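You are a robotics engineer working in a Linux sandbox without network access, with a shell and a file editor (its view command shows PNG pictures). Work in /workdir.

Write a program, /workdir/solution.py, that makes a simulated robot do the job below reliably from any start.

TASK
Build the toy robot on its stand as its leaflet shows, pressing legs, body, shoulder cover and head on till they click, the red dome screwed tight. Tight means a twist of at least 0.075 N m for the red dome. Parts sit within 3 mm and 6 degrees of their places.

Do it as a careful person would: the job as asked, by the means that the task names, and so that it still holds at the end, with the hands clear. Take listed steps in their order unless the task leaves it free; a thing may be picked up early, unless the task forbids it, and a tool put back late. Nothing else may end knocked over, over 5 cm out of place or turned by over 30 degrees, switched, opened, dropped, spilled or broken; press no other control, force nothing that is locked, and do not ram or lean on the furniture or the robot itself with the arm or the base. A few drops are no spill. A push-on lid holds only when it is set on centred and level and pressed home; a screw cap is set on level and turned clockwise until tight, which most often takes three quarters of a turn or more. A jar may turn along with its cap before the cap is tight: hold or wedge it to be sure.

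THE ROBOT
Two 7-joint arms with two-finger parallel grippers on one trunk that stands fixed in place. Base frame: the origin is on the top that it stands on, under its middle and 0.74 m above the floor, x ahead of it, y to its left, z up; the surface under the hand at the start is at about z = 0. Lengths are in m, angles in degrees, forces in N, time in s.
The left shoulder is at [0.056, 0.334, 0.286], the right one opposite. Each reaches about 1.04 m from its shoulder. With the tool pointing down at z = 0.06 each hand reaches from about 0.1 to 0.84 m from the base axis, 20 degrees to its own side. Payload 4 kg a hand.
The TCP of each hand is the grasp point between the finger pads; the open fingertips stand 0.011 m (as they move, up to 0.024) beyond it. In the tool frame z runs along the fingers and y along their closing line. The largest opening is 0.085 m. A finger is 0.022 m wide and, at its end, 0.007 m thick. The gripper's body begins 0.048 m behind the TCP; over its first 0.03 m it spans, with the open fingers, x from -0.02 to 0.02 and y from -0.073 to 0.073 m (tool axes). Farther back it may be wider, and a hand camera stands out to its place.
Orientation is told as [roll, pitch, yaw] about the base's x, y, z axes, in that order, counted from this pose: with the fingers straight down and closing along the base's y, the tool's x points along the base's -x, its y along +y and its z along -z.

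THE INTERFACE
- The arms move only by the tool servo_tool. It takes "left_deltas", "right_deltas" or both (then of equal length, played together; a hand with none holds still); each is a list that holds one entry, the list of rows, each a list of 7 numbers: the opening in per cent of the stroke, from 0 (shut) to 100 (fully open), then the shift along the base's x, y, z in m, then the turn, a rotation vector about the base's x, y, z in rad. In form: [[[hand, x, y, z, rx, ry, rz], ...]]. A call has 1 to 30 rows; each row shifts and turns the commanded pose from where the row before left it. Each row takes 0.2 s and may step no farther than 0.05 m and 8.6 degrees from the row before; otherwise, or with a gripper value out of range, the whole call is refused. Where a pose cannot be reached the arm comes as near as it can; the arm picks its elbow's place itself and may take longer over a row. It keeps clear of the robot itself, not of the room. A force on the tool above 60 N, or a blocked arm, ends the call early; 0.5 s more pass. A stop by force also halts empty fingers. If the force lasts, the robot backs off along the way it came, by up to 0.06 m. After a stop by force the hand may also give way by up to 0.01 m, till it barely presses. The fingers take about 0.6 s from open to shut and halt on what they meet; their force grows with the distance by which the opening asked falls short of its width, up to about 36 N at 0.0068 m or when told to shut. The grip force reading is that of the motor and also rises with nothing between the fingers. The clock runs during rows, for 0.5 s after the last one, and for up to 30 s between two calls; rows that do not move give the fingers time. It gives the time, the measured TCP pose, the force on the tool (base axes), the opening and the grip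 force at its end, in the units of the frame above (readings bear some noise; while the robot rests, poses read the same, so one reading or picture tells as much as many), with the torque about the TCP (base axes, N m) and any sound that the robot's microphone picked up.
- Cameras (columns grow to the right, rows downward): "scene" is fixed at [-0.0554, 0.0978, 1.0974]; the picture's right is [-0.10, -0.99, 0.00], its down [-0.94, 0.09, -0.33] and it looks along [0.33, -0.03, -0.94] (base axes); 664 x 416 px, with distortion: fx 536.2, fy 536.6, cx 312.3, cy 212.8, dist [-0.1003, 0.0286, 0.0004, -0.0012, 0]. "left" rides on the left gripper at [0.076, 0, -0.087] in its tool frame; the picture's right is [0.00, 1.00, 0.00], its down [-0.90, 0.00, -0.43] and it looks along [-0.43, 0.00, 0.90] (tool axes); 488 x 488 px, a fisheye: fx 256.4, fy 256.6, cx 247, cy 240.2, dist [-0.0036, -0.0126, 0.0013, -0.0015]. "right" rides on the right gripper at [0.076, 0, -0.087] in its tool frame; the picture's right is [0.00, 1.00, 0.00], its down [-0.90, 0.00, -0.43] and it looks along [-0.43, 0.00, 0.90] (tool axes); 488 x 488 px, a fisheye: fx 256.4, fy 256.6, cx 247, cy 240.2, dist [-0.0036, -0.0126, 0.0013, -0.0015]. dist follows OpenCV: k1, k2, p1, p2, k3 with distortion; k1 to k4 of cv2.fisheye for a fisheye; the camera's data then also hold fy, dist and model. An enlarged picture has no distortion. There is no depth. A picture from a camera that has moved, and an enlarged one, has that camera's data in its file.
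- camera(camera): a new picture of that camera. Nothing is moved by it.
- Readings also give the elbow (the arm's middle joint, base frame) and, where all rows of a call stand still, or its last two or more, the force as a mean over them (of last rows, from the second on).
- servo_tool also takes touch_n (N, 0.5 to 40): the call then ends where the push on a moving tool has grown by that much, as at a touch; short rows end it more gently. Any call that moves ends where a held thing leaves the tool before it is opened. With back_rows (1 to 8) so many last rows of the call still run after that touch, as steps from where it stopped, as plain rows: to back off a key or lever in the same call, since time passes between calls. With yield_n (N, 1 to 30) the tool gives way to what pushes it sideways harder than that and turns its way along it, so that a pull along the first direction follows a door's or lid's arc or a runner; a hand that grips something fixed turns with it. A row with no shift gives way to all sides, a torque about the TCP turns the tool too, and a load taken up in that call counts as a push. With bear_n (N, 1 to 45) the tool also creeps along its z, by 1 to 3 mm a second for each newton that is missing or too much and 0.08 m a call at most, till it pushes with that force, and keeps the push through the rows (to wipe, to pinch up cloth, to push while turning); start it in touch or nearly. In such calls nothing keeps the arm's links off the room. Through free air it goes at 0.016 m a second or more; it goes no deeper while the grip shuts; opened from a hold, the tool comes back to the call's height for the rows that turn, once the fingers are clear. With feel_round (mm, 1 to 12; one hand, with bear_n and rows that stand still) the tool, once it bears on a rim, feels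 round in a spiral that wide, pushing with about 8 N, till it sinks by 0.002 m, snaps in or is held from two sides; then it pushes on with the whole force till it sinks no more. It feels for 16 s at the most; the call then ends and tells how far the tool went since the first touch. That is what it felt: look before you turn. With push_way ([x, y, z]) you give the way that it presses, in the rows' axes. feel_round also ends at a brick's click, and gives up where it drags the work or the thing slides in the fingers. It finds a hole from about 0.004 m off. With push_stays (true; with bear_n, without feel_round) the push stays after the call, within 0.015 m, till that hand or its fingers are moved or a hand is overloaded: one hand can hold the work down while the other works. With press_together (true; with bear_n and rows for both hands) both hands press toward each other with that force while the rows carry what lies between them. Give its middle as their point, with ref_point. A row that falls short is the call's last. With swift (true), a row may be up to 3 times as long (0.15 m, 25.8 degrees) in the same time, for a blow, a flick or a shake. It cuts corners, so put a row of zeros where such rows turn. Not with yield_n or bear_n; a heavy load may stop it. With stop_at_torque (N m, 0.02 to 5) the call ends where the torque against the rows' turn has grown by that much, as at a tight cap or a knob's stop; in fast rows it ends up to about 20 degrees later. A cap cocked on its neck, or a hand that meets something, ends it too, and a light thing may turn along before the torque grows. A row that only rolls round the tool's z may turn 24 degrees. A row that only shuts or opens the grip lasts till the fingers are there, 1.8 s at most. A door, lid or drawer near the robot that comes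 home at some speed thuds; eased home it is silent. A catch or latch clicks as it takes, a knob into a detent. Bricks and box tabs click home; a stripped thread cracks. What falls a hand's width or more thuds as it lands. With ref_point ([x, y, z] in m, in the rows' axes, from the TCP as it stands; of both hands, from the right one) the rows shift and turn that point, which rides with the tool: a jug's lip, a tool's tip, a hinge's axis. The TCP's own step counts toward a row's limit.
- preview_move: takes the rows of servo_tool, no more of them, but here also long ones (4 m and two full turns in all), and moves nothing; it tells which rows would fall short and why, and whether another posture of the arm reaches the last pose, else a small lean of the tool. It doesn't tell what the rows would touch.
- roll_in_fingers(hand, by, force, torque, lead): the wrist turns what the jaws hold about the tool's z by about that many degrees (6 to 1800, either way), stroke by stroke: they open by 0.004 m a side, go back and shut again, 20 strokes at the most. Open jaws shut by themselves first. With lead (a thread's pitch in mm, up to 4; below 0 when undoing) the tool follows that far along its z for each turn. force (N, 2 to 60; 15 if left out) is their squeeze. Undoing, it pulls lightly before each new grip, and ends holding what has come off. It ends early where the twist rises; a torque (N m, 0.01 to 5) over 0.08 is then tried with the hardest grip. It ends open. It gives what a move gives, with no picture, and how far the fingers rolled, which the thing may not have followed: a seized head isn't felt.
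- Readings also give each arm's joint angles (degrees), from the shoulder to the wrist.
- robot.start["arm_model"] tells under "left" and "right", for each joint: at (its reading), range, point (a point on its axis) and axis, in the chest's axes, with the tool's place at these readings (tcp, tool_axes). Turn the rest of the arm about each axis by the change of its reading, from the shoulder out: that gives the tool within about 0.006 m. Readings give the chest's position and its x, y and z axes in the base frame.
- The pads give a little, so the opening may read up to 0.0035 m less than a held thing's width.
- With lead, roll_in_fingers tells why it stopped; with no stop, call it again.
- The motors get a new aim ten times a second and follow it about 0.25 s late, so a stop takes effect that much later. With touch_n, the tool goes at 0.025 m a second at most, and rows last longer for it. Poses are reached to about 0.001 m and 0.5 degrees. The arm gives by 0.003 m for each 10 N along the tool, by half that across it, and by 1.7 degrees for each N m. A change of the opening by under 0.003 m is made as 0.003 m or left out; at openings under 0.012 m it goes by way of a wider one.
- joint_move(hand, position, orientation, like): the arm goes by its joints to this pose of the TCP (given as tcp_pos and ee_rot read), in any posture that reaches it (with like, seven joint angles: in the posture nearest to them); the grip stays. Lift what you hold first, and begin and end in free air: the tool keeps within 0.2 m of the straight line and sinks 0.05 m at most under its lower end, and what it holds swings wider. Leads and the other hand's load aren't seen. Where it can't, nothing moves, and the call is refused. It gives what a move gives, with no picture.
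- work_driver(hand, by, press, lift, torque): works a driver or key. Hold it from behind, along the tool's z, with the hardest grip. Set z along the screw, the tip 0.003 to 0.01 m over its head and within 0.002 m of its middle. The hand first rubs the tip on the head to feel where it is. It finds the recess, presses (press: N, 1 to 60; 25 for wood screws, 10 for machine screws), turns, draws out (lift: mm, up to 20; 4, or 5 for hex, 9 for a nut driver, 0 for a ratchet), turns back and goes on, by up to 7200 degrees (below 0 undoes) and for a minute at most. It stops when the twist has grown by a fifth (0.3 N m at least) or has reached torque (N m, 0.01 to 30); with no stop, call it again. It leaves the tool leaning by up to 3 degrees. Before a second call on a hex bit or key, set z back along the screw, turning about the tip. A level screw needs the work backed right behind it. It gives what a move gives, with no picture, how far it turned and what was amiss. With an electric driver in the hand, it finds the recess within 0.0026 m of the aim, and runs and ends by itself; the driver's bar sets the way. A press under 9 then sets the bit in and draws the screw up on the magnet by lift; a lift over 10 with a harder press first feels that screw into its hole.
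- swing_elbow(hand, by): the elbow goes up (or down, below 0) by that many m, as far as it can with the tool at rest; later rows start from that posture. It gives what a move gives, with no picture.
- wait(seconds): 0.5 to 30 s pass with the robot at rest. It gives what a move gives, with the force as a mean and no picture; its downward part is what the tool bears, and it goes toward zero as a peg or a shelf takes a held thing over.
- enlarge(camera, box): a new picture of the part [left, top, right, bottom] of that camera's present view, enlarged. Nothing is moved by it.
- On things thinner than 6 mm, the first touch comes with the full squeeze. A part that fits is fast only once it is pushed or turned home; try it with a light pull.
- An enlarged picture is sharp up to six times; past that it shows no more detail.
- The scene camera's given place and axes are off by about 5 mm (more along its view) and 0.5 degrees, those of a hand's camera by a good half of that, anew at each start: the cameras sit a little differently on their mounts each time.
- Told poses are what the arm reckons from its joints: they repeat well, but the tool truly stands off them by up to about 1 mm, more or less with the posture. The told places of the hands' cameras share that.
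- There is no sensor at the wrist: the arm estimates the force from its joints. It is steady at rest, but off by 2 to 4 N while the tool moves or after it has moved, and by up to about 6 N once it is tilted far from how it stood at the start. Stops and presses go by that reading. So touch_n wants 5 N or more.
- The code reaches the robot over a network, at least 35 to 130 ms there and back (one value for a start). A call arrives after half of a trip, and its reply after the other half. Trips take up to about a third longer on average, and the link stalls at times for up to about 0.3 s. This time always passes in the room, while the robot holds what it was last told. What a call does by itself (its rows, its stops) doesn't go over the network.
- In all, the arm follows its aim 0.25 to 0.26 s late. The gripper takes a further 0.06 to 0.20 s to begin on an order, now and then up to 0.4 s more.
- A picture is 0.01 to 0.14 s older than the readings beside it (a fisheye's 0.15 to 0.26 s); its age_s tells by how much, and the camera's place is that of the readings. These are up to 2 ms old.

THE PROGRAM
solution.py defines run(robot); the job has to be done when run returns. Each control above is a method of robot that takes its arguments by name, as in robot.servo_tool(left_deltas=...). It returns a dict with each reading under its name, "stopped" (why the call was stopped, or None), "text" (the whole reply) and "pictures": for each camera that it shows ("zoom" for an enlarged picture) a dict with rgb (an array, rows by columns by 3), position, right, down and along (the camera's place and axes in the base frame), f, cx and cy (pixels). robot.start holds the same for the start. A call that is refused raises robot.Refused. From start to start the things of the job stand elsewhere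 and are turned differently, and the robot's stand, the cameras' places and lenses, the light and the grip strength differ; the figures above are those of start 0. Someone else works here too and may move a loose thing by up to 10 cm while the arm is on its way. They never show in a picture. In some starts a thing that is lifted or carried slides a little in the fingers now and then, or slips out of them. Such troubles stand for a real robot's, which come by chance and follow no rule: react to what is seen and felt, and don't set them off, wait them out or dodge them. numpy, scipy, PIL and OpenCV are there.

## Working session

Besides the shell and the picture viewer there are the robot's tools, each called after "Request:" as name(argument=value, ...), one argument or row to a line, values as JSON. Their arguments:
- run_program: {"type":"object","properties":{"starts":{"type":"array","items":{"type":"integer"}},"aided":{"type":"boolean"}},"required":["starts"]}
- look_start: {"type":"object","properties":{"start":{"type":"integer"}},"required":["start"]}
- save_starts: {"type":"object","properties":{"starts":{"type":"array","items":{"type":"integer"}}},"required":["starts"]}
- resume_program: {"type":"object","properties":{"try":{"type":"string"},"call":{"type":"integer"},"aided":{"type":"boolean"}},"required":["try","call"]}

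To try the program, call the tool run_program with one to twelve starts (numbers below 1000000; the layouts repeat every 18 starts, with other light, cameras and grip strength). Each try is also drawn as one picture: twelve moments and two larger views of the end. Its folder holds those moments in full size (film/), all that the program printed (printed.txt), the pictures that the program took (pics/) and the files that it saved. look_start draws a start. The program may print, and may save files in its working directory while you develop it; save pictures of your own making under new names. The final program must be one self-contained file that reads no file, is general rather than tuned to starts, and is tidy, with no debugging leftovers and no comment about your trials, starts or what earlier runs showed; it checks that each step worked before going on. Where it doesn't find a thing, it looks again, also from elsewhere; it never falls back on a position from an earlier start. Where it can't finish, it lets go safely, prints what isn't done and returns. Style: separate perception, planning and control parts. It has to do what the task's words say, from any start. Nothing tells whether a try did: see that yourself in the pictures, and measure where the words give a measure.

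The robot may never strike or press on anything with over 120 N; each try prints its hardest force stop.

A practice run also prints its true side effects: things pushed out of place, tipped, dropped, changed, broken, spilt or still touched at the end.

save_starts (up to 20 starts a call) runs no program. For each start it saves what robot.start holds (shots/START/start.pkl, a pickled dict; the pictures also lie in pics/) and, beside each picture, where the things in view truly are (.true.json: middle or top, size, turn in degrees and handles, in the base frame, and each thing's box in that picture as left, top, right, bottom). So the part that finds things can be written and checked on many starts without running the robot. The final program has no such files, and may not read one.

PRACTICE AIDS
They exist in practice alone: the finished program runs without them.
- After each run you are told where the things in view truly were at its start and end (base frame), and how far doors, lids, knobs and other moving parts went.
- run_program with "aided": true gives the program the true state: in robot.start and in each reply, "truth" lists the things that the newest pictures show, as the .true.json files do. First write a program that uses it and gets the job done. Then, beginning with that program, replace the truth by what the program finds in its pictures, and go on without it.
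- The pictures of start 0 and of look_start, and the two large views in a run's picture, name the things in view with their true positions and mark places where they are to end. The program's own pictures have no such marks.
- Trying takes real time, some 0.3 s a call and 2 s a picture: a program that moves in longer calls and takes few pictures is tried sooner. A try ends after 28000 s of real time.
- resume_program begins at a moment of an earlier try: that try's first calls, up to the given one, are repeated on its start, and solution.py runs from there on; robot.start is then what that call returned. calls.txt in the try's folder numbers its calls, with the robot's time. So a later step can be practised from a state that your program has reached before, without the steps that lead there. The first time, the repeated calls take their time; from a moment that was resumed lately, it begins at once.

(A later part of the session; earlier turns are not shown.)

```bash
cd /workdir/dev; cat h_build.py
```

```text
# ======================================================================================================================
# Control: taking, putting down and fitting one part
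# ======================================================================================================================

TWIST, PRESS, CLICK = 0.12, 14.0, (30.0, 39.0)
SURROUNDINGS = Boxes.spanning((-0.04, 0.04, -0.04, 0.04, -0.02, 0.01)).corners()


class Fitter:
    """The handling of single parts; each move is checked by sight or touch."""

    def __init__(self, crew, scout):
        self.crew, self.scout, self.bench = crew, scout, crew.bench

    def grip(self, part, pick):
        """Goes to a part, makes sure that it is still there and closes the fingers on it."""
        hand, width = self.crew.engage(pick.arm.side), grasps_of(part.shape).widths[pick.grasp]
        part.pose = pick.pose
        if not self.crew.travel(hand, pick.posture):
            hand.set_opening(width + PLAY)
            if not self.crew.travel(hand, pick.posture):
                raise Setback(f'there is no way to the {part.kind}')
        views = self.scout.side_views(hand, [part], part.middle) + [hand.look_at(part.hull)]
        found = refit(part, views, self.bench.others(part), belief(0.001, 0.7))
        hook('take', self, part, found, views, pick, width)
        rival = reconsider(found, views, self.bench.others(part)) if found.share < 0.55 else found
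        if sure(rival) and rival.share > found.share + 0.1:
            part.become(rival)
            raise Setback(f'the {part.kind} lies another way than it seemed')
        if found.share < min(0.4, 0.7 * part.share) or apart(part.shape, found.pose, part.pose) > 0.006:
            raise Setback(f'the {part.kind} is no longer where it was')
        part.become(found)
        tool, start, hand.opening = part.pose @ pick.hold, hand.tool, width + PLAY
        if hand.approach(tool, -tool[:3, 2], (0.045, 0.03)) and hand.approach(tool, -tool[:3, 2], (0.015, 0), 0.004, 8):
            hand.set_opening(0.0)
            off = inverse(tool) @ hand.tool
            note('gripped', hand.width, width, off[:3, 3] / MM, np.degrees(rotvec(off[:3, :3])))
            if max(width - 0.005, 0.0012) < hand.width < width + 0.002:
                hand.hold = pick.hold @ pose(rot(rotvec(off[:3, :3]) * EY), off[:3, 3] * (1 - EY))
                return hand
            hand.set_opening(max(width, hand.width) + PLAY)
        hand.glide(start, 0.012)
        raise Setback(f'the fingers did not get a proper hold of the {part.kind}')

    def take(self, part, pick):
        """Grips a part and notes how it looks in the fingers."""
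        hand = self.grip(part, pick)
        hand.load, hand.imprint = part, None
        view = hand.look_at(part.hull)
        hand.imprint = Imprint(part, hand.tool, view, self.bench.others(part))
        hook('hold', self, hand, hand.imprint.first, view)
        hand.holds_at(hand.imprint.first.pose)

    def lift(self, hand):
        """Raises the load, and goes on while that brings it clear of something close by."""
        tools = shifted(hand.tool, np.arange(STANDOFF, 0.135, 0.01)[:, None] * EZ)
        gaps = hand.boxes.at(tools).gap(self.crew.obstacles(hand), 0.02)
        enough = np.r_[(gaps[:-1] > 0.015) | (np.diff(gaps) < -0.0005), True]
        if hand.glide(tools[enough.argmax()], 0.01)['stopped']:
            raise Setback(f'the {hand.load.kind} did not come up')

    def check_hold(self, hand, planned, view=None, least=0.0):
        """Sees whether the load has shifted in the fingers by more than the least, and too far from the plan."""
        part, view = hand.load, view or hand.look_at(hand.load.hull)
        found = hand.imprint.follow(part.pose, hand.tool, view)
        if found.share < 0.33 and len(hand.imprint) > 70:
            hook('hold', self, hand, found, view)
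            hand.imprint = None
            raise Setback(f'the {part.kind} has shifted far in the fingers')
        fresh = Imprint(found, hand.tool, view, self.bench.others(part))
        if (found.share > 0.72 or len(hand.imprint) < 8) and len(fresh) > 1.3 * len(hand.imprint):
            note('reimprint', len(hand.imprint), len(fresh))
            hand.imprint, found = fresh, fresh.first
        hook('hold', self, hand, found, view)
        if apart(part.shape, found.pose, part.pose) > least:
            hand.holds_at(found.pose)
        if apart(part.shape, part.pose, hand.tool @ inverse(planned)) > 0.005:
            raise Setback(f'the {part.kind} slid in the fingers')

    def let_go(self, hand):
        """Opens the fingers a little and draws the hand back."""
        hand.load = None
        hand.set_opening(min(hand.width + PLAY, STROKE))
        tool = hand.tool
        hand.glide(shifted(tool, -STANDOFF * tool[:3, 2]), 0.012)

    def shove(self, part, push):
        """Slides a part along with the shut fingers."""
        hand = self.crew.engage(push.arm.side)
        hand.set_opening(0.0)
        if not self.crew.travel(hand, push.posture):
            raise Setback(f'there is no way to the {part.kind}')
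        back = -push.tool[:3, 2]
        if hand.approach(push.tool, back, (0.03,)) and hand.approach(push.tool, back, (0.01, 0), 0.004, 8):
            hand.approach(push.tool, push.way, (1,), 0.003)
            part.pose = shifted(part.pose, (hand.tool - push.tool)[:3, 3] * (1 - EZ) - 0.004 * unit(push.way))
            hand.glide(shifted(hand.tool, -0.003 * unit(push.way)))
        note('shoved', push.way / MM, (hand.tool - push.tool)[:3, 3] / MM)
        hand.glide(shifted(hand.tool, STANDOFF * back), 0.012)

    def deliver(self, hand, itinerary, pick, aside=False):
        """Brings the load to the best place for it; gives the seat if that was one."""
        part, planned = hand.load, hand.hold
        placing = itinerary.destination(pick._replace(hold=planned, posture=hand.posture), aside)
        if placing is None or not self.crew.travel(hand, placing.posture):
            raise Setback(f'the {part.kind} cannot be put anywhere')
        hook('placing', self, hand, placing)
        hover = hand.tool
        try:
            self.check_hold(hand, planned)
            (self.insert if placing.seat else self.put_down)(hand, placing, planned)
        except TROUBLES as setback:
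            if isinstance(setback, Slip):
                part.pose, part.share = placing.pose, 0.1
            hand.glide(hover if hand.load else shifted(hand.tool, max((hover - hand.tool)[2, 3], 0.0) * EZ), 0.01)
            raise
        return placing.seat

    def put_down(self, hand, placing, planned):
        part = hand.load
        if hand.approach(placing.pose @ hand.hold, EZ, (0.012,)):
            self.check_hold(hand, planned)
            if hand.approach(placing.pose @ hand.hold, EZ, (0.006,)):
                hand.approach(placing.pose @ hand.hold, EZ, (-0.002,), 0.001, 5)
        note('put down', (part.pose - placing.pose)[:3, 3] / MM, hand.reading('contact_force'))
        if (part.pose - placing.pose)[2, 3] > 0.008:
            self.bench.bumps = Boxes.join([self.bench.bumps, part.shape.boxes.at(placing.pose)])
            raise Astray(f'something lies where the {part.kind} was to go')
        self.let_go(hand)
        part.pose = placing.pose

    def abandon(self, hand):
        """Lowers a load over a free spot, just as it is held, till it touches."""
        part = hand.load
        for spot in self.bench.free_spots(part, 8):
            if self.crew.reach(hand, shifted(hand.tool, spot + 0.1 * EZ - part.middle)):
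                break
        down = shifted(hand.tool, -part.hull[:, 2].min() * EZ)
        if hand.approach(down, EZ, (0.045,)):
            hand.approach(down, EZ, (-0.015,), 0.002, 6)
        self.let_go(hand)

    def insert(self, hand, placing, planned):
        """Measures the seat, feels the load into it and lets go."""
        part, seat, doubt = hand.load, placing.seat, Doubt()
        for _ in range(3):
            views, hover = self.scout.side_views(hand, seat.hosts, seat.mouths.mean(0)), hand.tool
            self.measure(seat, part, views, belief((0.002, 0.002, 0.001), (1.0, 1.0, 2.0)), 0.003)
            if hand.approach(placing.pose @ hand.hold, EZ, (seat.joint.entry + 0.008,)):
                if self.feel_in(hand, placing, planned, views, doubt):
                    break
            hand.glide(hover, 0.01)
            self.check_hold(hand, planned)
        else:
            raise Astray(f'the {part.kind} does not go in')
        self.leave(hand, placing)

    def leave(self, hand, placing):
        """Lets go of a load that is on its seat; a dome that is held from above is screwed down first."""
        part = hand.load
        if placing.seat.joint.screws and slant(-hand.tool[:3, 2]) < 12:
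            self.screw(hand, placing.seat)
            part.fast = True
        self.let_go(hand)
        part.pose = placing.pose

    def push_on(self, hand, seat):
        """Sets a load straight that has gone some way into its seat; tells whether it then went home."""
        part = hand.load
        placing = Placing(seat, inverse(seat.pose) @ part.shape.likest(seat.pose, part.pose), 0.0)
        home = placing.pose @ hand.hold
        hand.glide(shifted(home, (seat.offset(part)[2] + seat.joint.entry) * EZ), 0.002)
        if self.press_home(hand, home, placing):
            self.leave(hand, placing)
            return True
        self.back_off(hand, seat)
        return False

    def measure(self, seat, part, views, prior, spread):
        """Brings the poses of a seat's hosts up to date, if the views show enough of them."""
        for host in seat.hosts:
            others = self.bench.others(host, part)
            if sum(len(Outline(host.shape, host.pose, view, boxes_of(others))) for view in views) > 20:
                found = refit(host, views, others, prior, spread)
                hook('host', self, host, found, views)
                moved = host.kind not in FURNISHINGS and apart(host.shape, host.pose, found.pose) > 0.005
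                if found.share < (0.4 if moved else 0.22):
                    self.bench.astray = [host] if host.kind in FURNISHINGS else self.bench.of_kind('stand')
                    raise Astray(f'the {host.kind} is not where it should be')
                host.become(found)

    def look_in(self, hand, seat):
        """A view of the load and of its seat."""
        return hand.look_at(np.concatenate([hand.load.hull, seat.mouths.mean(0) + SURROUNDINGS]))

    def feel_in(self, hand, placing, planned, views, doubt):
        """Lowers the load onto its seat, spot after spot while the hosts stay put; tells whether it went home."""
        part, seat, entry = hand.load, placing.seat, placing.seat.joint.entry
        view, others = self.look_in(hand, seat), self.bench.others(*seat.hosts)
        self.check_hold(hand, planned, view)
        self.measure(seat, part, views + [hand.past_load(view)], belief(0.001, 1.0), 0.001)
        doubt.renew(unit(seat.mouths.mean(0) - view.eye))
        shown = showing(seat.hosts, view, others)[0]
        for _ in range(4):
            home, aim = placing.pose @ hand.hold, doubt.likeliest()
            tool = shifted(home, aim)
            if hand.approach(tool, EZ, (entry + 0.008, entry + 0.005)):
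                hand.approach(tool, EZ, (entry + 0.0025, placing.drop or -0.003), 0.001, 6)
            landing = (hand.tool - home)[:3, 3]
            note('probe', aim[:2] / MM, landing / MM, 'entry', entry / MM, f'shown {shown:.2f}')
            if part.fast or (landing[2] < entry - seat.joint.bite and self.press_home(hand, home, placing)):
                return True
            doubt.rule_out(aim, landing)
            view = self.back_off(hand, seat)
            stayed = showing(seat.hosts, view, others)[0] >= 0.6 * shown
            hand.glide(shifted(hand.tool, max(entry + 0.008 - (hand.tool - home)[2, 3], 0.0) * EZ), 0.005)
            if not stayed:
                note('host moved')
                break
            self.check_hold(hand, planned, least=0.0008)
        return False

    def back_off(self, hand, seat):
        """Raises the load a little and gives a view of its seat; if the hosts come along, it leaves the load there."""
        part, low, others = hand.load, hand.tool, self.bench.others(*seat.hosts)
        hand.glide(shifted(low, 0.003 * EZ))
        view, tool = self.look_in(hand, seat), hand.tool
        hosts = [refit(host, [view], others, belief(0.003, 2.0), 0.003) for host in seat.hosts]
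        hand.glide(shifted(tool, 0.0035 * EZ))
        view = self.look_in(hand, seat)
        risen = [Thing(host.kind, hand.tool @ inverse(tool) @ host.pose) for host in hosts]
        note('backed off', showing(risen, view, others)[1], showing(hosts, view, others)[1])
        if not seat.joint.drop and showing(risen, view, others)[1] > 1.1 * showing(hosts, view, others)[1] + 3:
            hand.glide(low)
            self.let_go(hand)
            raise Astray(f'the {part.kind} is stuck')
        return view

    def press_home(self, hand, home, placing):
        """Presses a load that has entered its seat till it clicks or is down; tells whether it got there."""
        part, joint, level = hand.load, placing.seat.joint, home[2, 3] + placing.drop
        if not joint.clicks:
            return joint.screws or hand.tool[2, 3] < level + 0.001 or hand.press(PRESS)[2, 3] < level + 0.003
        for force in CLICK:
            hand.press(force)
            if part.fast:
                return True
        return False

    def screw(self, hand, seat):
        """Turns the dome down from straight above until the twist has twice shown it to be tight."""
        hand.load, place, tight = None, np.r_[seat.mouths[0, :2], hand.tool[2, 3] - 0.002], 0
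        hand.set_opening(hand.width + PLAY)
        for _ in range(6):
            hand.approach(pose(align(hand.tool[:3, 2], -EZ) @ hand.tool[:3, :3], place), EZ, (0.004, 0.002, 0))
            reply = hand.call(hand.robot.roll_in_fingers, hand=hand.side, by=720, force=15, torque=TWIST, lead=1.0)
            note('screw', (hand.tool[:3, 3] - place) / MM, reply['stopped'], reply.get('fingers rolled'), hand.width)
            hand.opening, tight = hand.width, tight + ('twist' in (reply['stopped'] or ''))
            if tight == 2:
                return
        raise Setback('the dome does not come tight')

    def straighten(self, part, pick, bearing):
        """Turns a seated part to a bearing, past it both ways so that what it sits on comes round, too."""
        hand = self.grip(part, pick)
        level = part.pose
        for degrees in (3.5, -3.5, 0.0):
            R = turn(EZ, bearing + degrees - heading(level[:3, 0]))
            part.pose = pose(R @ level[:3, :3], level[:3, 3])
            hand.glide(part.pose @ hand.hold)
        self.let_go(hand)


# ======================================================================================================================
# Control: the job, step by step
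# ======================================================================================================================

class Builder:
    """Works through the leaflet and takes a step up again after a setback."""

    PATIENCE = 16

    def __init__(self, robot):
        self.bench = Bench()
        self.crew = Crew(robot, self.bench)
        self.scout, self.arms = Scout(self.crew), list(self.crew.arms.values())
        self.fitter, self.fitted = Fitter(self.crew, self.scout), {kind: [] for kind in LEAFLET}
        self.handlings, self.failed = collections.Counter(), collections.defaultdict(list)
        self.shoves, self.doubtful = [], False

    def undone(self):
        return [kind for kind in LEAFLET if len(self.fitted[kind]) < COUNTS[kind]]

    def step(self):
        """The kind of part that is next, and how many of them are fitted."""
        kind = (self.undone() or ['stand'])[0]
        return kind, len(self.fitted[kind])

    def postures(self):
        return {side: hand.posture for side, hand in self.crew.hands.items()}

    def build(self):
        self.scout.survey()
        self.fitted['stand'] = self.bench.of_kind('stand')
        self.doubtful = not sure(self.fitted['stand'][0])
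        while self.undone() or self.doubtful:
            kind, _ = step = self.step()
            if self.handlings[step] > self.PATIENCE:
                raise Setback(f'the {kind} could not be fitted')
            hook('step', self, kind)
            self.handlings[step] += 1
            try:
                if self.doubtful:
                    self.review()
                else:
                    self.advance(kind, self.handlings[step] - 1)
                    self.doubtful = not self.undone()
            except TROUBLES as setback:
                print('Setback:', setback)
                self.doubtful |= isinstance(setback, (Astray, Slip))

    def loose(self, kind):
        """The loose parts of a kind; one that has not been seen yet stands in as lost."""
        if len(self.bench.of_kind(kind)) < COUNTS[kind]:
            self.bench.things.append(Thing(kind, pose(p=(0.3, 0.2, -0.2)), 0.0))
        return [part for part in self.bench.of_kind(kind) if part not in self.fitted[kind]]

    def advance(self, kind, handled):
        """Brings a part of this kind to its seat, or to a place from which it can be gripped better."""
        joint, hemmed = LEAFLET[kind], []
        for part in filter(self.scout.examine, self.loose(kind)):
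            seats = [seat for seat in seats_on(kind, joint, self.fitted[joint.host])
                     if not seat.taken(kind, self.bench, part)]
            for seat in seats:
                if (part.fast or not joint.fastens) and seat.holds(part):
                    return self.tick_off(part, seat)
            caught = [seat for seat in seats if seat.has_caught(part)]
            itinerary = Itinerary(self.bench, self.arms, part, caught or seats,
                                  DEAD_END if caught else REGRASP + handled, self.failed[kind])
            pick = itinerary.pick(part.pose, self.postures(), self.crew.active)
            if pick:
                return self.handle(part, itinerary, pick, seats)
            hemmed.append(itinerary)
        self.failed[kind].clear()
        if hemmed and self.bench.room is ROOM:
            self.bench.room = BARE_ROOM
            return self.advance(kind, handled)
        for itinerary in hemmed:
            part = itinerary.part
            tried = [way for place, way in self.shoves if np.linalg.norm(place - part.middle) < 0.008]
            push = shove_for(itinerary, self.postures(), tried)
            if push:
                self.shoves.append((part.middle, push.way))
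                return self.fitter.shove(part, push)
        for itinerary in hemmed:
            self.scout.search(itinerary.part, self.bench.others(itinerary.part), 1)
        self.handlings[self.step()] += 3
        raise Setback(f'no {kind} was found that can be gripped')

    def handle(self, part, itinerary, pick, seats):
        hand = self.crew.hands[pick.arm.side]
        self.bench.things.sort(key=lambda thing: thing is not part)
        self.failed[part.kind].append(pick)
        try:
            self.fitter.take(part, pick)
            seat = pick.placing.seat
            if not (seat in seats and seat.has_caught(part) and self.fitter.push_on(hand, seat)):
                self.fitter.lift(hand)
                seat = self.fitter.deliver(hand, itinerary, pick)
        finally:
            self.set_aside(hand, itinerary, pick)
        self.failed[part.kind].pop()
        if seat in seats and (part.fast or not seat.joint.fastens):
            views = self.scout.side_views(hand, [part], part.middle) + [hand.look_at(part.hull)]
            if not (self.is_seated(part, views) or part.fast):
                raise Setback(f'the {part.kind} does not sit in its place')
            self.tick_off(part, seat)

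    def tick_off(self, part, seat):
        part.pose = part.shape.likest(part.pose, seat.pose)
        self.fitted[part.kind].append(part)
        self.bench.room = ROOM
        if part.kind == 'dome':
            self.straighten()

    def set_aside(self, hand, itinerary, pick):
        """Puts down what the hand still holds."""
        for _ in range(3):
            try:
                if hand.load and hand.imprint is not None:
                    hand.glide(shifted(hand.tool, 0.015 * EZ), touch_n=10)
                    self.fitter.deliver(hand, itinerary, pick, aside=True)
            except TROUBLES as setback:
                print('Setback:', setback)
        if hand.load:
            self.fitter.abandon(hand)

    def is_seated(self, part, views):
        found = refit(part, views, self.bench.others(part), belief(0.002, 2.0), 0.004)
        hook('seated', self, part, found, views)
        if found.share < 0.25 or np.linalg.norm(found.middle - part.middle) > 0.004:
            return False
        part.become(found)
        return True

    def is_covered(self, part):
        """Whether the part that keeps this one in its place is fitted, or has been left on top of it."""
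        keeper = LEAFLET[part.kind].keeper
        ways = [other.middle - part.middle for other in self.bench.of_kind(keeper)]
        return bool(self.fitted.get(keeper)) or any(np.hypot(x, y) < 0.03 and 0.015 < z < 0.07 for x, y, z in ways)

    def straighten(self):
        """Turns the toy, which the dome's twist has taken along as far as its joints have play, to face the front."""
        (head,), seats = self.fitted['head'], seats_on('head', LEAFLET['head'], self.fitted['cover'])
        itinerary = Itinerary(self.bench, self.arms, head, seats, DEAD_END)
        pick = itinerary.pick(head.pose, self.postures(), self.crew.active)
        if pick:
            self.fitter.straighten(head, pick, heading(self.fitted['stand'][0].pose[:3, 0]))

    def review(self):
        """Finds the stand again with what is built on it; a part that has come off it counts as loose again."""
        stand, parts = self.fitted['stand'][0], [part for kind in LEAFLET for part in self.fitted[kind]]
        for board in self.bench.astray:
            if board is not stand:
                self.scout.follow_board(board)
        toy = toy_on(stand, parts)
        if not self.scout.examine(toy, [stand, *parts]):
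            self.handlings[self.step()] += 3
            raise Astray('the stand was not found')
        for thing in [*parts, stand]:
            thing.pose = toy.pose @ inverse(stand.pose) @ thing.pose
        for part in parts:
            if not (part.fast or self.is_covered(part)):
                if not self.is_seated(part, self.scout.views_of(part, heading(stand.pose[:3, 1]))):
                    self.fitted[part.kind].remove(part)
        self.doubtful, self.bench.astray = False, []

    def finish(self):
        """Takes the hands away and tells what is not done."""
        if self.undone():
            print('Not done:', ', '.join(self.undone()))
        if self.crew.active:
            self.crew.park(self.crew.hands[self.crew.active])


def run(robot):
    builder = Builder(robot)
    for stage in (builder.build, builder.finish):
        try:
            stage()
        except TROUBLES as setback:
            print('Given up:', setback)
    hook('end', builder)
```

```bash
cd /workdir/dev; cat f_hand.py g_crew.py
```

```text
# ======================================================================================================================
# Control: one arm with its gripper and camera
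# ======================================================================================================================

class Setback(Exception):
    """A step did not go as planned."""


class Refusal(Setback):
    """The robot would not make a move."""


class Slip(Setback):
    """The load has left the fingers."""


class Astray(Setback):
    """Something is not where it should be."""


TROUBLES = (Setback, ValueError, IndexError, ArithmeticError)


def rows_between(start, goal, pace):
    """Equal steps from one tool pose straight to another."""
    shift, spin = goal[:3, 3] - start[:3, 3], rotvec(goal[:3, :3] @ start[:3, :3].T)
    count = int(max(np.linalg.norm(shift) / pace, np.linalg.norm(spin) / 0.12)) + 1
    return [np.r_[shift, spin] / count] * count


class Hand:
    """Sends the calls for one arm; the newest readings are shared by both."""

    def __init__(self, robot, side, readings):
        self.robot, self.side, self.readings = robot, side, readings
        self.chain = Chain(robot.start['arm_model'][side], robot.start['chest position'])
        self.lens, self.mount = robot.start['pictures'][side], Mount()
        self.opening, self.load, self.hold, self.imprint, self.idle = STROKE, None, np.eye(4), None, np.zeros(3)

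    def call(self, control, **arguments):
        try:
            reply = control(**arguments)
        except self.robot.Refused as why:
            raise Refusal(str(why)) from why
        self.readings.update(reply)
        if self.load:
            self.load.fast |= 'snap' in str(reply.get('heard'))
            self.load.pose = self.tool @ inverse(self.hold)
            if self.width < 0.0012 or 'left the tool' in str(reply.get('stopped')):
                part, self.load = self.load, None
                part.pose, part.share = shifted(part.pose, -part.hull[:, 2].min() * EZ), 0.0
                raise Slip(f'the {part.kind} slipped out of the fingers')
        return reply

    def reading(self, name):
        return np.array(self.readings[f'{self.side}_{name}'], float)

    @property
    def posture(self):
        return np.radians(self.reading('joint angles'))

    @property
    def tool(self):
        R = Rotation.from_euler('xyz', self.reading('ee_rot'), degrees=True).as_matrix()
        return pose(R @ TOOL_DOWN, self.reading('tcp_pos'))

    @property
    def width(self):
        return float(self.reading('width'))

    @property
    def cargo(self):
        """The room that the load takes, in the tool frame."""
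        return self.load.shape.boxes.at(inverse(self.hold)) if self.load else NOTHING

    @property
    def boxes(self):
        return Boxes.join([hand_boxes(self.width), self.cargo])

    @property
    def mask(self):
        """The parts of the hand that stand in the camera's way, in the tool frame."""
        return Boxes.join([finger_boxes(self.width), PALM[:2]]).grown(1.5 * MM)

    def past_load(self, view):
        """A view from the hand's present place, for the things behind its load."""
        return view.behind(self.cargo.grown(0.7 * MM).at(self.tool))

    def holds_at(self, T):
        """Takes note that the load has the pose T."""
        self.load.pose, self.hold = T, inverse(T) @ self.tool

    def rest(self):
        self.call(self.robot.wait, seconds=0.5)
        self.idle = self.reading('contact_force')

    def play(self, steps, **options):
        """Plays rows of shifts and turns with the present opening."""
        rows = [[float(np.clip(100 * self.opening / STROKE, 0, 100))] + [float(v) for v in step] for step in steps]
        for first in range(0, len(rows), 30):
            reply = self.call(self.robot.servo_tool, **{self.side + '_deltas': [rows[first:first + 30]]}, **options)
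            if reply['stopped']:
                break
        return reply

    def glide(self, goal, pace=0.03, **options):
        """Goes straight to a tool pose, by at most the pace in each row."""
        return self.play(rows_between(self.tool, goal, pace), **options)

    def approach(self, goal, back, gaps, pace=0.005, touch_n=15):
        """Nears a pose along a line and mends its aim at each of the gaps to it; tells whether it met nothing."""
        return not any(self.glide(shifted(goal, gap * back), pace, touch_n=touch_n)['stopped'] for gap in gaps)

    def press(self, force):
        """Presses down, then gives way till little force is left; gives the tool's pose under the push."""
        self.play(np.zeros((10, 6)), bear_n=force, push_way=[0, 0, -1])
        lowest = self.tool
        note('press', force, self.reading('contact_force'), self.reading('wrist_torque'))
        for _ in range(4):
            push = self.reading('contact_force') - self.idle
            aside = push * (1 - EZ)
            give = 0.18 * push[2] * (push[2] > 5) * EZ + 0.25 * max(np.linalg.norm(aside) - 5, 0) * unit(aside)
            if np.linalg.norm(give) > 0.5:
                self.play(np.outer((1, 0, 0), np.r_[MM * give, 0, 0, 0]))
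                note('eased', (self.tool - lowest)[:3, 3] / MM, self.reading('contact_force'), self.idle)
        return lowest

    def set_opening(self, opening):
        self.opening = opening
        return self.play([np.zeros(6)])

    def swing(self, posture, halvings=3):
        """Goes by the joints to a posture, by halves if need be; tells whether the arm took about that one."""
        goal = self.chain.forward(posture[None])[2][0]
        with warnings.catch_warnings():
            warnings.simplefilter('ignore')
            turned = Rotation.from_matrix(goal[:3, :3] @ TOOL_DOWN).as_euler('xyz', degrees=True)
        try:
            reply = self.call(self.robot.joint_move, hand=self.side, position=goal[:3, 3].tolist(),
                              orientation=turned.tolist(), like=np.degrees(posture).tolist())
        except Refusal:
            note('REFUSED', np.degrees(self.posture).round(), np.degrees(posture).round(), goal[:3, 3])
            if self.posture[5] > np.radians(5) and posture[5] > np.radians(15):
                return self.trace(posture)
            return halvings > 0 and all(self.swing(q, halvings - 1) for q in ((self.posture + posture) / 2, posture))
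        if reply['stopped']:
            raise Setback(f'the {self.side} arm was stopped on its way')
        if np.abs(self.posture - posture).max() > np.radians(20):  # dev
            note('POSTURE OFF', np.degrees(self.posture).round(), np.degrees(posture).round())
        return np.abs(self.posture - posture).max() < np.radians(20)

    def trace(self, posture):
        """Leads the tool along the way that a move by the joints would take, for as long as the arm keeps to that."""
        way = np.linspace(self.posture, posture, int(np.abs(posture - self.posture).sum() / 0.06) + 2)
        tools = self.chain.forward(way)[2]
        for first in range(1, len(way), 6):
            poses = [self.tool, *tools[first:first + 6]]
            if self.play([row for a, b in zip(poses, poses[1:]) for row in rows_between(a, b, 0.04)])['stopped']:
                raise Setback(f'the {self.side} arm was stopped on its way')
            note('trace', (self.tool - poses[-1])[:3, 3] * 1000, np.degrees(self.posture - way[first:first + 6][-1]).round())
            if (np.linalg.norm((self.tool - poses[-1])[:3, 3]) > 0.005
                    or np.abs(self.posture - way[first:first + 6][-1]).max() > np.radians(25)):
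                return False
        return True

    def lens_box(self, low, high):
        """The box in the fisheye picture that is enlarged to this window of the image plane."""
        corners = np.array([[(x, y) for x in (low[0], high[0])] for y in (low[1], high[1])])
        radius = np.maximum(np.linalg.norm(corners, axis=-1, keepdims=True), 1e-9)
        bend = np.arctan(radius)
        bend = bend * (1 + sum(k * bend ** (2 * n + 2) for n, k in enumerate(self.lens['dist'])))
        u, v = np.moveaxis(corners / radius * bend * self.lens['f'] + (self.lens['cx'], self.lens['cy']), -1, 0)
        box = np.round([u[:, 0].max() - 1, v[0].max() - 1, u[:, 1].min() + 1, v[1].min() + 1])
        return np.clip(box, 0, self.lens['rgb'].shape[0]).astype(int).tolist()

    def photograph(self, middle, half, tiles=1):
        """A view of a square window of the image plane, put together from tiles by tiles enlarged pictures."""
        corner, side, pictures = np.array(middle) - half, 2 * half / tiles, []
        for place in itertools.product(range(tiles), repeat=2):
            box = self.lens_box(corner + side * (np.array(place) - 0.02), corner + side * (np.array(place) + 1.02))
            pictures.append(self.call(self.robot.enlarge, camera=self.side, box=box)['pictures']['zoom'])
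        picture = stitch(pictures, corner, 2 * half) if tiles > 1 else pictures[0]
        return View(picture, self.mount, self.mask.at(self.tool))

    def look_at(self, points):
        """A view that takes in the points."""
        self.rest()
        local = (carry(inverse(self.tool), points) - CAMERA_PLACE) @ CAMERA_AXES
        plane = np.clip(local[:, :2] / np.maximum(local[:, 2:], 0.01), -0.9, 0.9)
        half = min(max(np.ptp(plane, axis=0).max() / 2 + 0.06, 0.17), 0.8)
        return self.photograph((plane.min(0) + plane.max(0)) / 2, half, 1 + int(half > 0.5))


class Crew:
    """Moves the two arms clear of everything; one is parked while the other works."""

    def __init__(self, robot, bench):
        readings = dict(robot.start)
        self.bench, self.hands = bench, {side: Hand(robot, side, readings) for side in PARKING}
        chains = {side: hand.chain for side, hand in self.hands.items()}
        self.arms, self.active = {side: Arm(side, chains) for side in chains}, None

    def other(self, hand):
        return next(other for other in self.hands.values() if other is not hand)

    def obstacles(self, hand):
        other = self.other(hand)
        return Boxes.join([self.bench.obstacles(hand.load), other.chain.boxes(other.posture)])

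    def engage(self, side):
        """The hand of this side, once the other one is out of its way."""
        hand = self.hands[side]
        if self.active != side:
            self.park(self.other(hand))
            self.active = side
        return hand

    def park(self, hand):
        if not self.travel(hand, PARKING[hand.side]):
            raise Setback(f'the {hand.side} arm finds no way out')

    def reach(self, hand, tool):
        """Brings the tool to a pose in free air, in an easy posture; tells whether there was a way."""
        obstacles = self.obstacles(hand)
        _, postures, awkward = hand.chain.postures(tool[None])
        costs = 2 * awkward + 0.3 * np.abs(postures - hand.posture).max(1)
        usable = hand.chain.room(postures, obstacles, hand.boxes) > 0.015
        return any(self.travel(hand, q) for q in postures[usable][np.argsort(costs[usable])][:3])

    def travel(self, hand, posture):
        """Goes to a posture by the joints; tells whether there was a way."""
        for attempt in range(4):
            if np.abs(hand.posture - posture).max() < 0.005:
                return True
            router = Router(hand.chain, self.obstacles(hand), hand.boxes, [hand.posture, posture], attempt)
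            way = router.route(roundabout=attempt > 1) or []
            stages = [q for a, b in zip([hand.posture] + way, way) for q in router.pieces(a, b)]
            if way and all(map(hand.swing, stages)):
                return True
        return False

    def can_glide(self, hand, goal):
        """Whether the straight way to a tool pose is within reach and well clear."""
        tools = shifted(goal, np.linspace(0.8, 0, 5)[:, None] * (hand.tool - goal)[:3, 3])
        way = hand.chain.follow(hand.posture, tools)
        if way is None:
            return False
        gaps = hand.chain.room(way, self.obstacles(hand), hand.boxes)
        return gaps.min() > min(gaps[0] - 0.001, 0.012)


NEARBY = MM * np.array(list(itertools.product(range(-105, 106, 35), range(-105, 106, 35), (0, 40))))


def edges_shown(things, focus, tool, blockers):
    """How many edge points of the things near the focus the camera sees from a tool pose."""
    eye = carry(tool, [CAMERA_PLACE])[0]
    points = np.concatenate([carry(thing.pose, thing.shape.silhouette(carry(inverse(thing.pose), [eye])[0])[1])
                             for thing in things])
    local = (points - eye) @ tool[:3, :3] @ CAMERA_AXES
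    points = points[(np.abs(points - focus).max(1) < 0.05) & (np.abs(local[:, :2]).max(1) < 0.75 * local[:, 2])]
    return (~blockers.hide(points, eye)).sum() if len(points) else 0


class Scout:
    """Takes the pictures from which the bench is kept up to date."""

    ROWS = {'right': ((0.0, 0.22, (0.05, -0.15, -0.35)), (180.0, 0.42, (-0.42, -0.22, -0.02))),
            'left': ((0.0, 0.22, (0.85, 0.65, 0.45, 0.25)), (180.0, 0.42, (0.15, 0.35, 0.55, 0.75, 0.92)))}

    def __init__(self, crew):
        self.crew, self.bench, self.random = crew, crew.bench, np.random.default_rng(1)

    def overhead(self, side, x, y, yaw, lean=7.0):
        """A list with a wide view from high above this spot, or an empty one if it is out of reach."""
        hand = self.crew.engage(side)
        for ahead, spin in itertools.product((0.0, 0.04, -0.04), (0, 25, -25)):
            R = turn(EZ, yaw + spin) @ turn(EY, lean) @ TOOL_DOWN
            if self.crew.reach(hand, pose(R, (x + ahead, y, 0.36) - R @ CAMERA_PLACE)):
                hand.rest()
                return [hand.photograph((0, -0.33), 0.66, 2)]
        return []

    def sweep(self, low=-1.0, high=1.0, shift=0.0, lean=7.0):
        """Wide views of the table between two values of y; leaning more, they show its front and back."""
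        return [view for side, rows in self.ROWS.items() for yaw, x, ys in rows for y in ys if low < y < high
                for view in self.overhead(side, x + shift / 3, y + shift, yaw, lean)]

    def survey(self):
        """Finds everything on the table, and where the cameras sit on their mounts."""
        bench, views = self.bench, self.sweep()
        for hand in self.crew.hands.values():
            hand.mount.cast = colour_cast([view for view in views if view.mount is hand.mount])
        for attempt in range(4):
            views += self.sweep(shift=0.08) if attempt == 2 else []
            things = find_boards(views, self.random)
            if len(things) == 2:
                low, high = np.sort([board.middle for board in things], 0)
                things += seek('stand', views, low - 0.2 * EX, high + 0.2 * EX, things, self.random)
            if len(things) == 3 and things[2].share > 0.3:
                break
        else:
            raise Setback('the stand and the boards were not found')
        calibrate(things, views, np.geomspace(0.002, 0.0004, 4))
        bench.things, stand = things, things[2]
        bench.low, bench.high = np.array([0.02, low[1] - 0.24]), np.array([0.53, high[1] + 0.24])
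        for kind, count in COUNTS.items():
            bench.things += seek(kind, views, bench.low, bench.high, bench.things, self.random, count)
        bench.clutter = find_cloths(views, bench.low, bench.high, bench.things)
        self.find_leaflet(stand.middle[1])
        close = self.views_of(stand, heading(stand.pose[:3, 1]))
        stand.become(reconsider(stand, close, bench.others(stand)))
        other = self.crew.other(self.crew.hands[self.crew.active])
        sample_part = min(bench.of_kind('hip') + bench.of_kind('cover') + bench.of_kind('head') + [stand],
                          key=lambda thing: np.linalg.norm(thing.middle[:2] - other.chain.shoulder[:2] - (0.3, 0)))
        close += self.views_of(sample_part, 0.0, [other.side])
        calibrate([thing for thing in bench.things if sure(thing) or thing.kind in FURNISHINGS], views + close,
                  np.geomspace(0.0015, 0.0004, 4))
        hook('survey', self, views, close)

    def find_leaflet(self, y):
        """Looks ahead for the leaflet, which leans behind the work."""
        hand, views, R = self.crew.engage('left'), [], turn(EY, -22.0) @ TOOL_DOWN
        for aside in (0.12, -0.08):
            if any(self.crew.reach(hand, pose(R, (x, y + aside, 0.36) - R @ CAMERA_PLACE)) for x in (0.26, 0.3)):
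                hand.rest()
                views.append(hand.photograph((0, -0.2), 0.75, 2))
        rest, yaw, spread = FURNISHINGS['leaflet']
        spots = self.random.uniform((0.42, y - 0.15, 0), (0.56, y + 0.25, 0), (40000, 3))
        T = pose(turn(EZ, yaw + self.random.uniform(-spread, spread, len(spots))), spots) @ rest
        self.bench.things += best_fits('leaflet', T, views, self.bench.things, self.random, 1, 60)
        hook('leaflet', self, views)

    def views_of(self, thing, bearing, sides=None):
        """Close views of a thing from this bearing and from the opposite one, by the hand that is best placed."""
        crew, obstacles, views = self.crew, self.bench.obstacles(thing), []
        distance = max(0.17, 1.05 * thing.shape.size)

        def viewpoint(side, turned):
            return crew.arms[side].viewpoint(thing, bearing + turned, distance, Boxes.join([obstacles, thing.boxes]),
                                             obstacles, crew.hands[side].posture)

        costs = {side: [viewpoint(side, turned)[0] for turned in (0, 180)] for side in sides or crew.hands}
        side = min(costs, key=lambda side: np.minimum(costs[side], 9).sum() + 2.0 * (side != crew.active))
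        hand = crew.engage(side)
        hand.set_opening(STROKE)
        for turned in 180 * np.argsort(costs[side]):
            posture = viewpoint(side, turned)[1]
            if posture is not None and crew.travel(hand, posture):
                views.append(hand.look_at(thing.middle + 1.1 * (thing.hull - thing.middle)))
        return views

    def side_views(self, hand, things, focus):
        """Two views of the things round a focus, from near the hand's place and with the tool turned as it is."""
        tool, others = hand.tool, boxes_of(self.bench.others(hand.load, *things)).grown(-0.6 * MM)
        goals, mask = shifted(tool, NEARBY), Boxes.join([hand.mask, hand.cargo])
        eyes = carry(goals, [CAMERA_PLACE])[:, 0]
        counts = [edges_shown(things, focus, goal, Boxes.join([mask.at(goal), others])) for goal in goals]
        worth, sights = np.sqrt(counts) / (1 + 3 * np.linalg.norm(NEARBY, axis=1)), unit(focus - eyes)
        pairs = np.triu(np.outer(worth, worth) * np.minimum(np.linalg.norm(sights[:, None] - sights, axis=2), 0.55))
        reachable = functools.cache(lambda k: self.crew.can_glide(hand, goals[k]))
        ranked = zip(*np.unravel_index(np.argsort(-pairs, axis=None), pairs.shape))
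        corners = np.concatenate([thing.hull for thing in things])
        corners, views = np.clip(corners, focus - 0.045, focus + 0.045), []
        for k in next((pair for pair in ranked if all(map(reachable, pair))), ()):
            hand.glide(goals[k])
            views.append(hand.past_load(hand.look_at(corners)))
            hand.glide(tool)
        return views

    def examine(self, thing, riders=()):
        """Makes sure how a thing lies, and looks for it if it is not there; tells whether it was found."""
        others, last = self.bench.others(thing, *riders), thing.pose
        for attempt in range(int(not thing.share), 4):
            if not attempt or self.search(thing, others, attempt - 1):
                self.inspect(thing, others, 30 * (attempt % 2))
                if sure(thing):
                    return True
        thing.become(Thing(thing.kind, last, 0.0))
        return False

    def inspect(self, thing, others, turned):
        """Fits a thing to close views, and to new ones if it turns out to lie off their middle."""
        for _ in range(3):
            aim, axis = thing.middle, thing.pose[:3, 2 if abs(thing.pose[2, 1]) > 0.7 else 1]
            views = self.views_of(thing, heading(axis) + turned)
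            found = reconsider(thing, views, others) if views else Thing(thing.kind, thing.pose, 0.0)
            if views and not sure(found, 0.12 if thing.kind in COUNTS else 0.2):
                found = nearby(found, views, others, self.random)
            if boxes_of(other for other in others if other.kind == 'stand').clearance(found.middle[None]) < 0:
                found.share = 0.0
            hook('examine', self, thing, found, views)
            thing.become(found)
            if not sure(thing, -0.07) or np.linalg.norm(thing.middle - aim) < 0.012:
                break

    def follow_board(self, board):
        """Finds a board again that has been moved; the parts on it are taken to have gone along."""
        plate, back = plates_of([board]).grown(0.1 * EZ), inverse(board.pose)
        riders = [part for part in self.bench.things if part.kind in COUNTS and plate.clearance(part.middle[None]) < 0]
        board.share = 0.1
        self.examine(board, riders)
        for part in riders:
            part.pose = board.pose @ back @ part.pose

    def search(self, thing, others, effort):
        """Looks for a thing round where it was, or with more effort all over the table; tells if it may be seen."""
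        bench, (x, y, _), margin = self.bench, thing.middle, np.array([0.03 + 0.1 * (effort > 1), 0.05 + 0.1 * effort])
        low, high = bench.low - margin, bench.high + margin
        if effort == 0:
            side = 'left' if y > 0 else 'right'
            views = self.overhead(side, max(x - 0.08, 0.15), y, 0) + self.overhead(side, min(x + 0.1, 0.44), y, 180)
            low, high = np.maximum((x - 0.17, y - 0.17), low), np.minimum((x + 0.17, y + 0.17), high)
        else:
            views = self.sweep(low[1], high[1], self.random.uniform(-0.07, 0.07), 30.0 if effort > 1 else 7.0)
        others = [other for other in others if other.kind in FURNISHINGS or sure(other)]
        for found in seek(thing.kind, views, low, high, others, self.random) if views else []:
            hook('search', self, thing, found, views)
            if found.share > 0.15:
                thing.become(found)
                bench.low[1], bench.high[1] = min(bench.low[1], found.middle[1]), max(bench.high[1], found.middle[1])
                return True
        return False
```

```bash
cd /workdir/dev; cat t_slip.py; sed -n '/^class Router/,$p' d_kinematics.py; ls /workdir; ls /workdir/runs 2>/dev/null | tail -40
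```

```text
import glob,re
for r in sorted(glob.glob('/workdir/runs/04[0-9]_start*')):
    try: L=open(r+'/log.txt').read().splitlines(); C={int(l.split()[0]):l.split() for l in open(r+'/calls.txt') if l.split()[0].isdigit()}
    except Exception: continue
    g=None
    for i,l in enumerate(L):
        m=re.match(r'\[(\d+) (\d+)s\] (.*)',l)
        if not m: continue
        c=int(m[1])
        if m[3].startswith('gripped'): g=c; placed=''
        if m[3].startswith('placing'): placed='P'
        if 'slipped out' in m[3] and g and c in C:
            s=[x for x in L[i:i+14] if ' search ' in x and 'toy' not in x]
            d=re.search(r'\[([^\]]*)\] \[[^\]]*\] share',s[0]) if s else None
            print(r[-3:],m[3].split()[2],placed,''.join(C[k][3][0] for k in range(g+1,c+1))[-30:],f'{float(C[c][1])-float(C[g][1]):.1f}s',d[1] if d else '')
class Router:
    """Finds ways in joint space on which the arm, the hand and its load keep clear."""

    def __init__(self, chain, obstacles, hand, ends, seed=0):
        self.chain, self.obstacles, self.hand = chain, obstacles, hand
        self.ends, self.end_gaps = np.array(ends), chain.room(np.array(ends), obstacles, hand)
        self.random = np.random.default_rng(seed)

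    def clear(self, q):
        """Two and a half centimetres are kept, less only close to an end of the way that has less."""
        away = np.linalg.norm(q[:, None] - self.ends, axis=-1)
        at_ends = np.minimum(self.end_gaps, 0.015) - np.clip(self.end_gaps / 2, 0.001, 0.003)
        wanted = np.minimum((at_ends + 0.04 * away).min(1), 0.025)
        return self.chain.room(q, self.obstacles, self.hand) > wanted

    def passable(self, a, b):
        length = np.linalg.norm(b - a)
        close = np.array([0.005, 0.012, 0.025]) / max(length, 0.05)
        q = a + np.r_[np.linspace(0, 1, int(length / 0.04) + 3), close, 1 - close][:, None] * (b - a)
        return self.clear(q[::5]).all() and self.clear(q).all()

    def raised(self, q):
        """Postures near q with the tool higher up."""
        tool, found = self.chain.forward(q[None])[2][0], []
        for way in (EZ, unit(EZ - 0.5 * EX), unit(EZ - tool[:3, 2])):
            steps = [q]
            for height in np.arange(0.03, 0.25, 0.03):
                step = self.chain.follow(steps[-1], [shifted(tool, way * height)])
                if step is None:
                    break
                steps.append(step[-1])
            found += steps[2::3]
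        return [v for v in found if self.passable(q, v)][:5]

    def route(self, roundabout=False):
        """The postures to pass, from after the first end to the last; None if no way is found."""
        start, goal = self.ends
        if not roundabout and self.passable(start, goal):
            return [goal]
        firsts, lasts = [[]] + [[v] for v in self.raised(start)], [[]] + [[v] for v in self.raised(goal)]
        ways = sorted(([start] + a + b + [goal] for a in firsts for b in lasts if a or b), key=self.length)
        for way in [] if roundabout else ways:
            if all(self.passable(a, b) for a, b in zip(way[:3], way[1:])):
                return way[1:]
        return self.search([[start] + a for a in firsts], [[goal] + b for b in lasts], roundabout)

    @staticmethod
    def length(way):
        return np.abs(np.diff(way, axis=0)).max(1).sum() + 0.3 * len(way)

    def waypoints(self, count=150):
        """Easy postures with the tool high over the table and pointing nearly down."""
        places = self.chain.forward(self.ends)[2][:, :3, 3]
        low, high = (0.15, places[:, 1].min() - 0.1, 0.2), (0.45, places[:, 1].max() + 0.1, 0.45)
        R = turn(EZ, self.random.uniform(0, 360, count)) @ rot(self.random.normal(size=(count, 3)) * 0.25) @ TOOL_DOWN
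        _, q, awkward = self.chain.postures(pose(R, self.random.uniform(low, high, (count, 3))), 10.0)
        q = q[awkward < 0.6]
        return q[self.clear(q)]

    def search(self, from_start, from_goal, roundabout):
        """Grows a tree of ways from each end through easy postures until the two meet."""
        for q in sorted(self.waypoints(), key=lambda q: self.length([self.ends[0], q, self.ends[1]]))[:60]:
            links = []
            for tree in (from_start, from_goal):
                nearest = sorted(tree, key=lambda way: np.linalg.norm(way[-1] - q))[:3]
                links.append(next((way + [q] for way in nearest if self.passable(way[-1], q)), None))
                tree += links[-1:] if links[-1] else []
            if all(links):
                way = links[0] + links[1][-2::-1]
                return (way if roundabout else self.shorten(way))[1:]
        return None

    def shorten(self, way):
        k = 1
        while k < len(way) - 1:
            if self.passable(way[k - 1], way[k + 1]):
                del way[k]
            else:
                k += 1
        return way

    def pieces(self, a, b):
        """Splits a move by the joints so that the tool stays near the straight line of each piece."""
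        places = self.chain.forward(np.linspace(a, b, 21))[2][:, :3, 3]
        stray = np.linalg.norm(places - np.linspace(places[0], places[-1], 21), axis=1).max()
        if stray < 0.12 and places[:, 2].min() > places[[0, -1], 2].min() - 0.03:
            return [b]
        return self.pieces(a, (a + b) / 2) + self.pieces((a + b) / 2, b)
dev
dev_bak_1115
final_v1.py
final_v2.py
mont.py
pics
runs
shots
solution.py
start0
tools_truth.py
045_start236
046_start237
046_start238
046_start239
046_start240
046_start241
046_start242
046_start243
046_start244
046_start245
047_start241
048_start246
048_start247
048_start248
048_start249
048_start250
048_start251
048_start252
048_start253
048_start254
049_start255
049_start256
049_start257
049_start258
049_start259
049_start260
049_start261
049_start262
049_start263
050_start255
051_start264
051_start265
051_start266
051_start267
051_start268
051_start269
051_start270
051_start271
051_start272
052_start0
```

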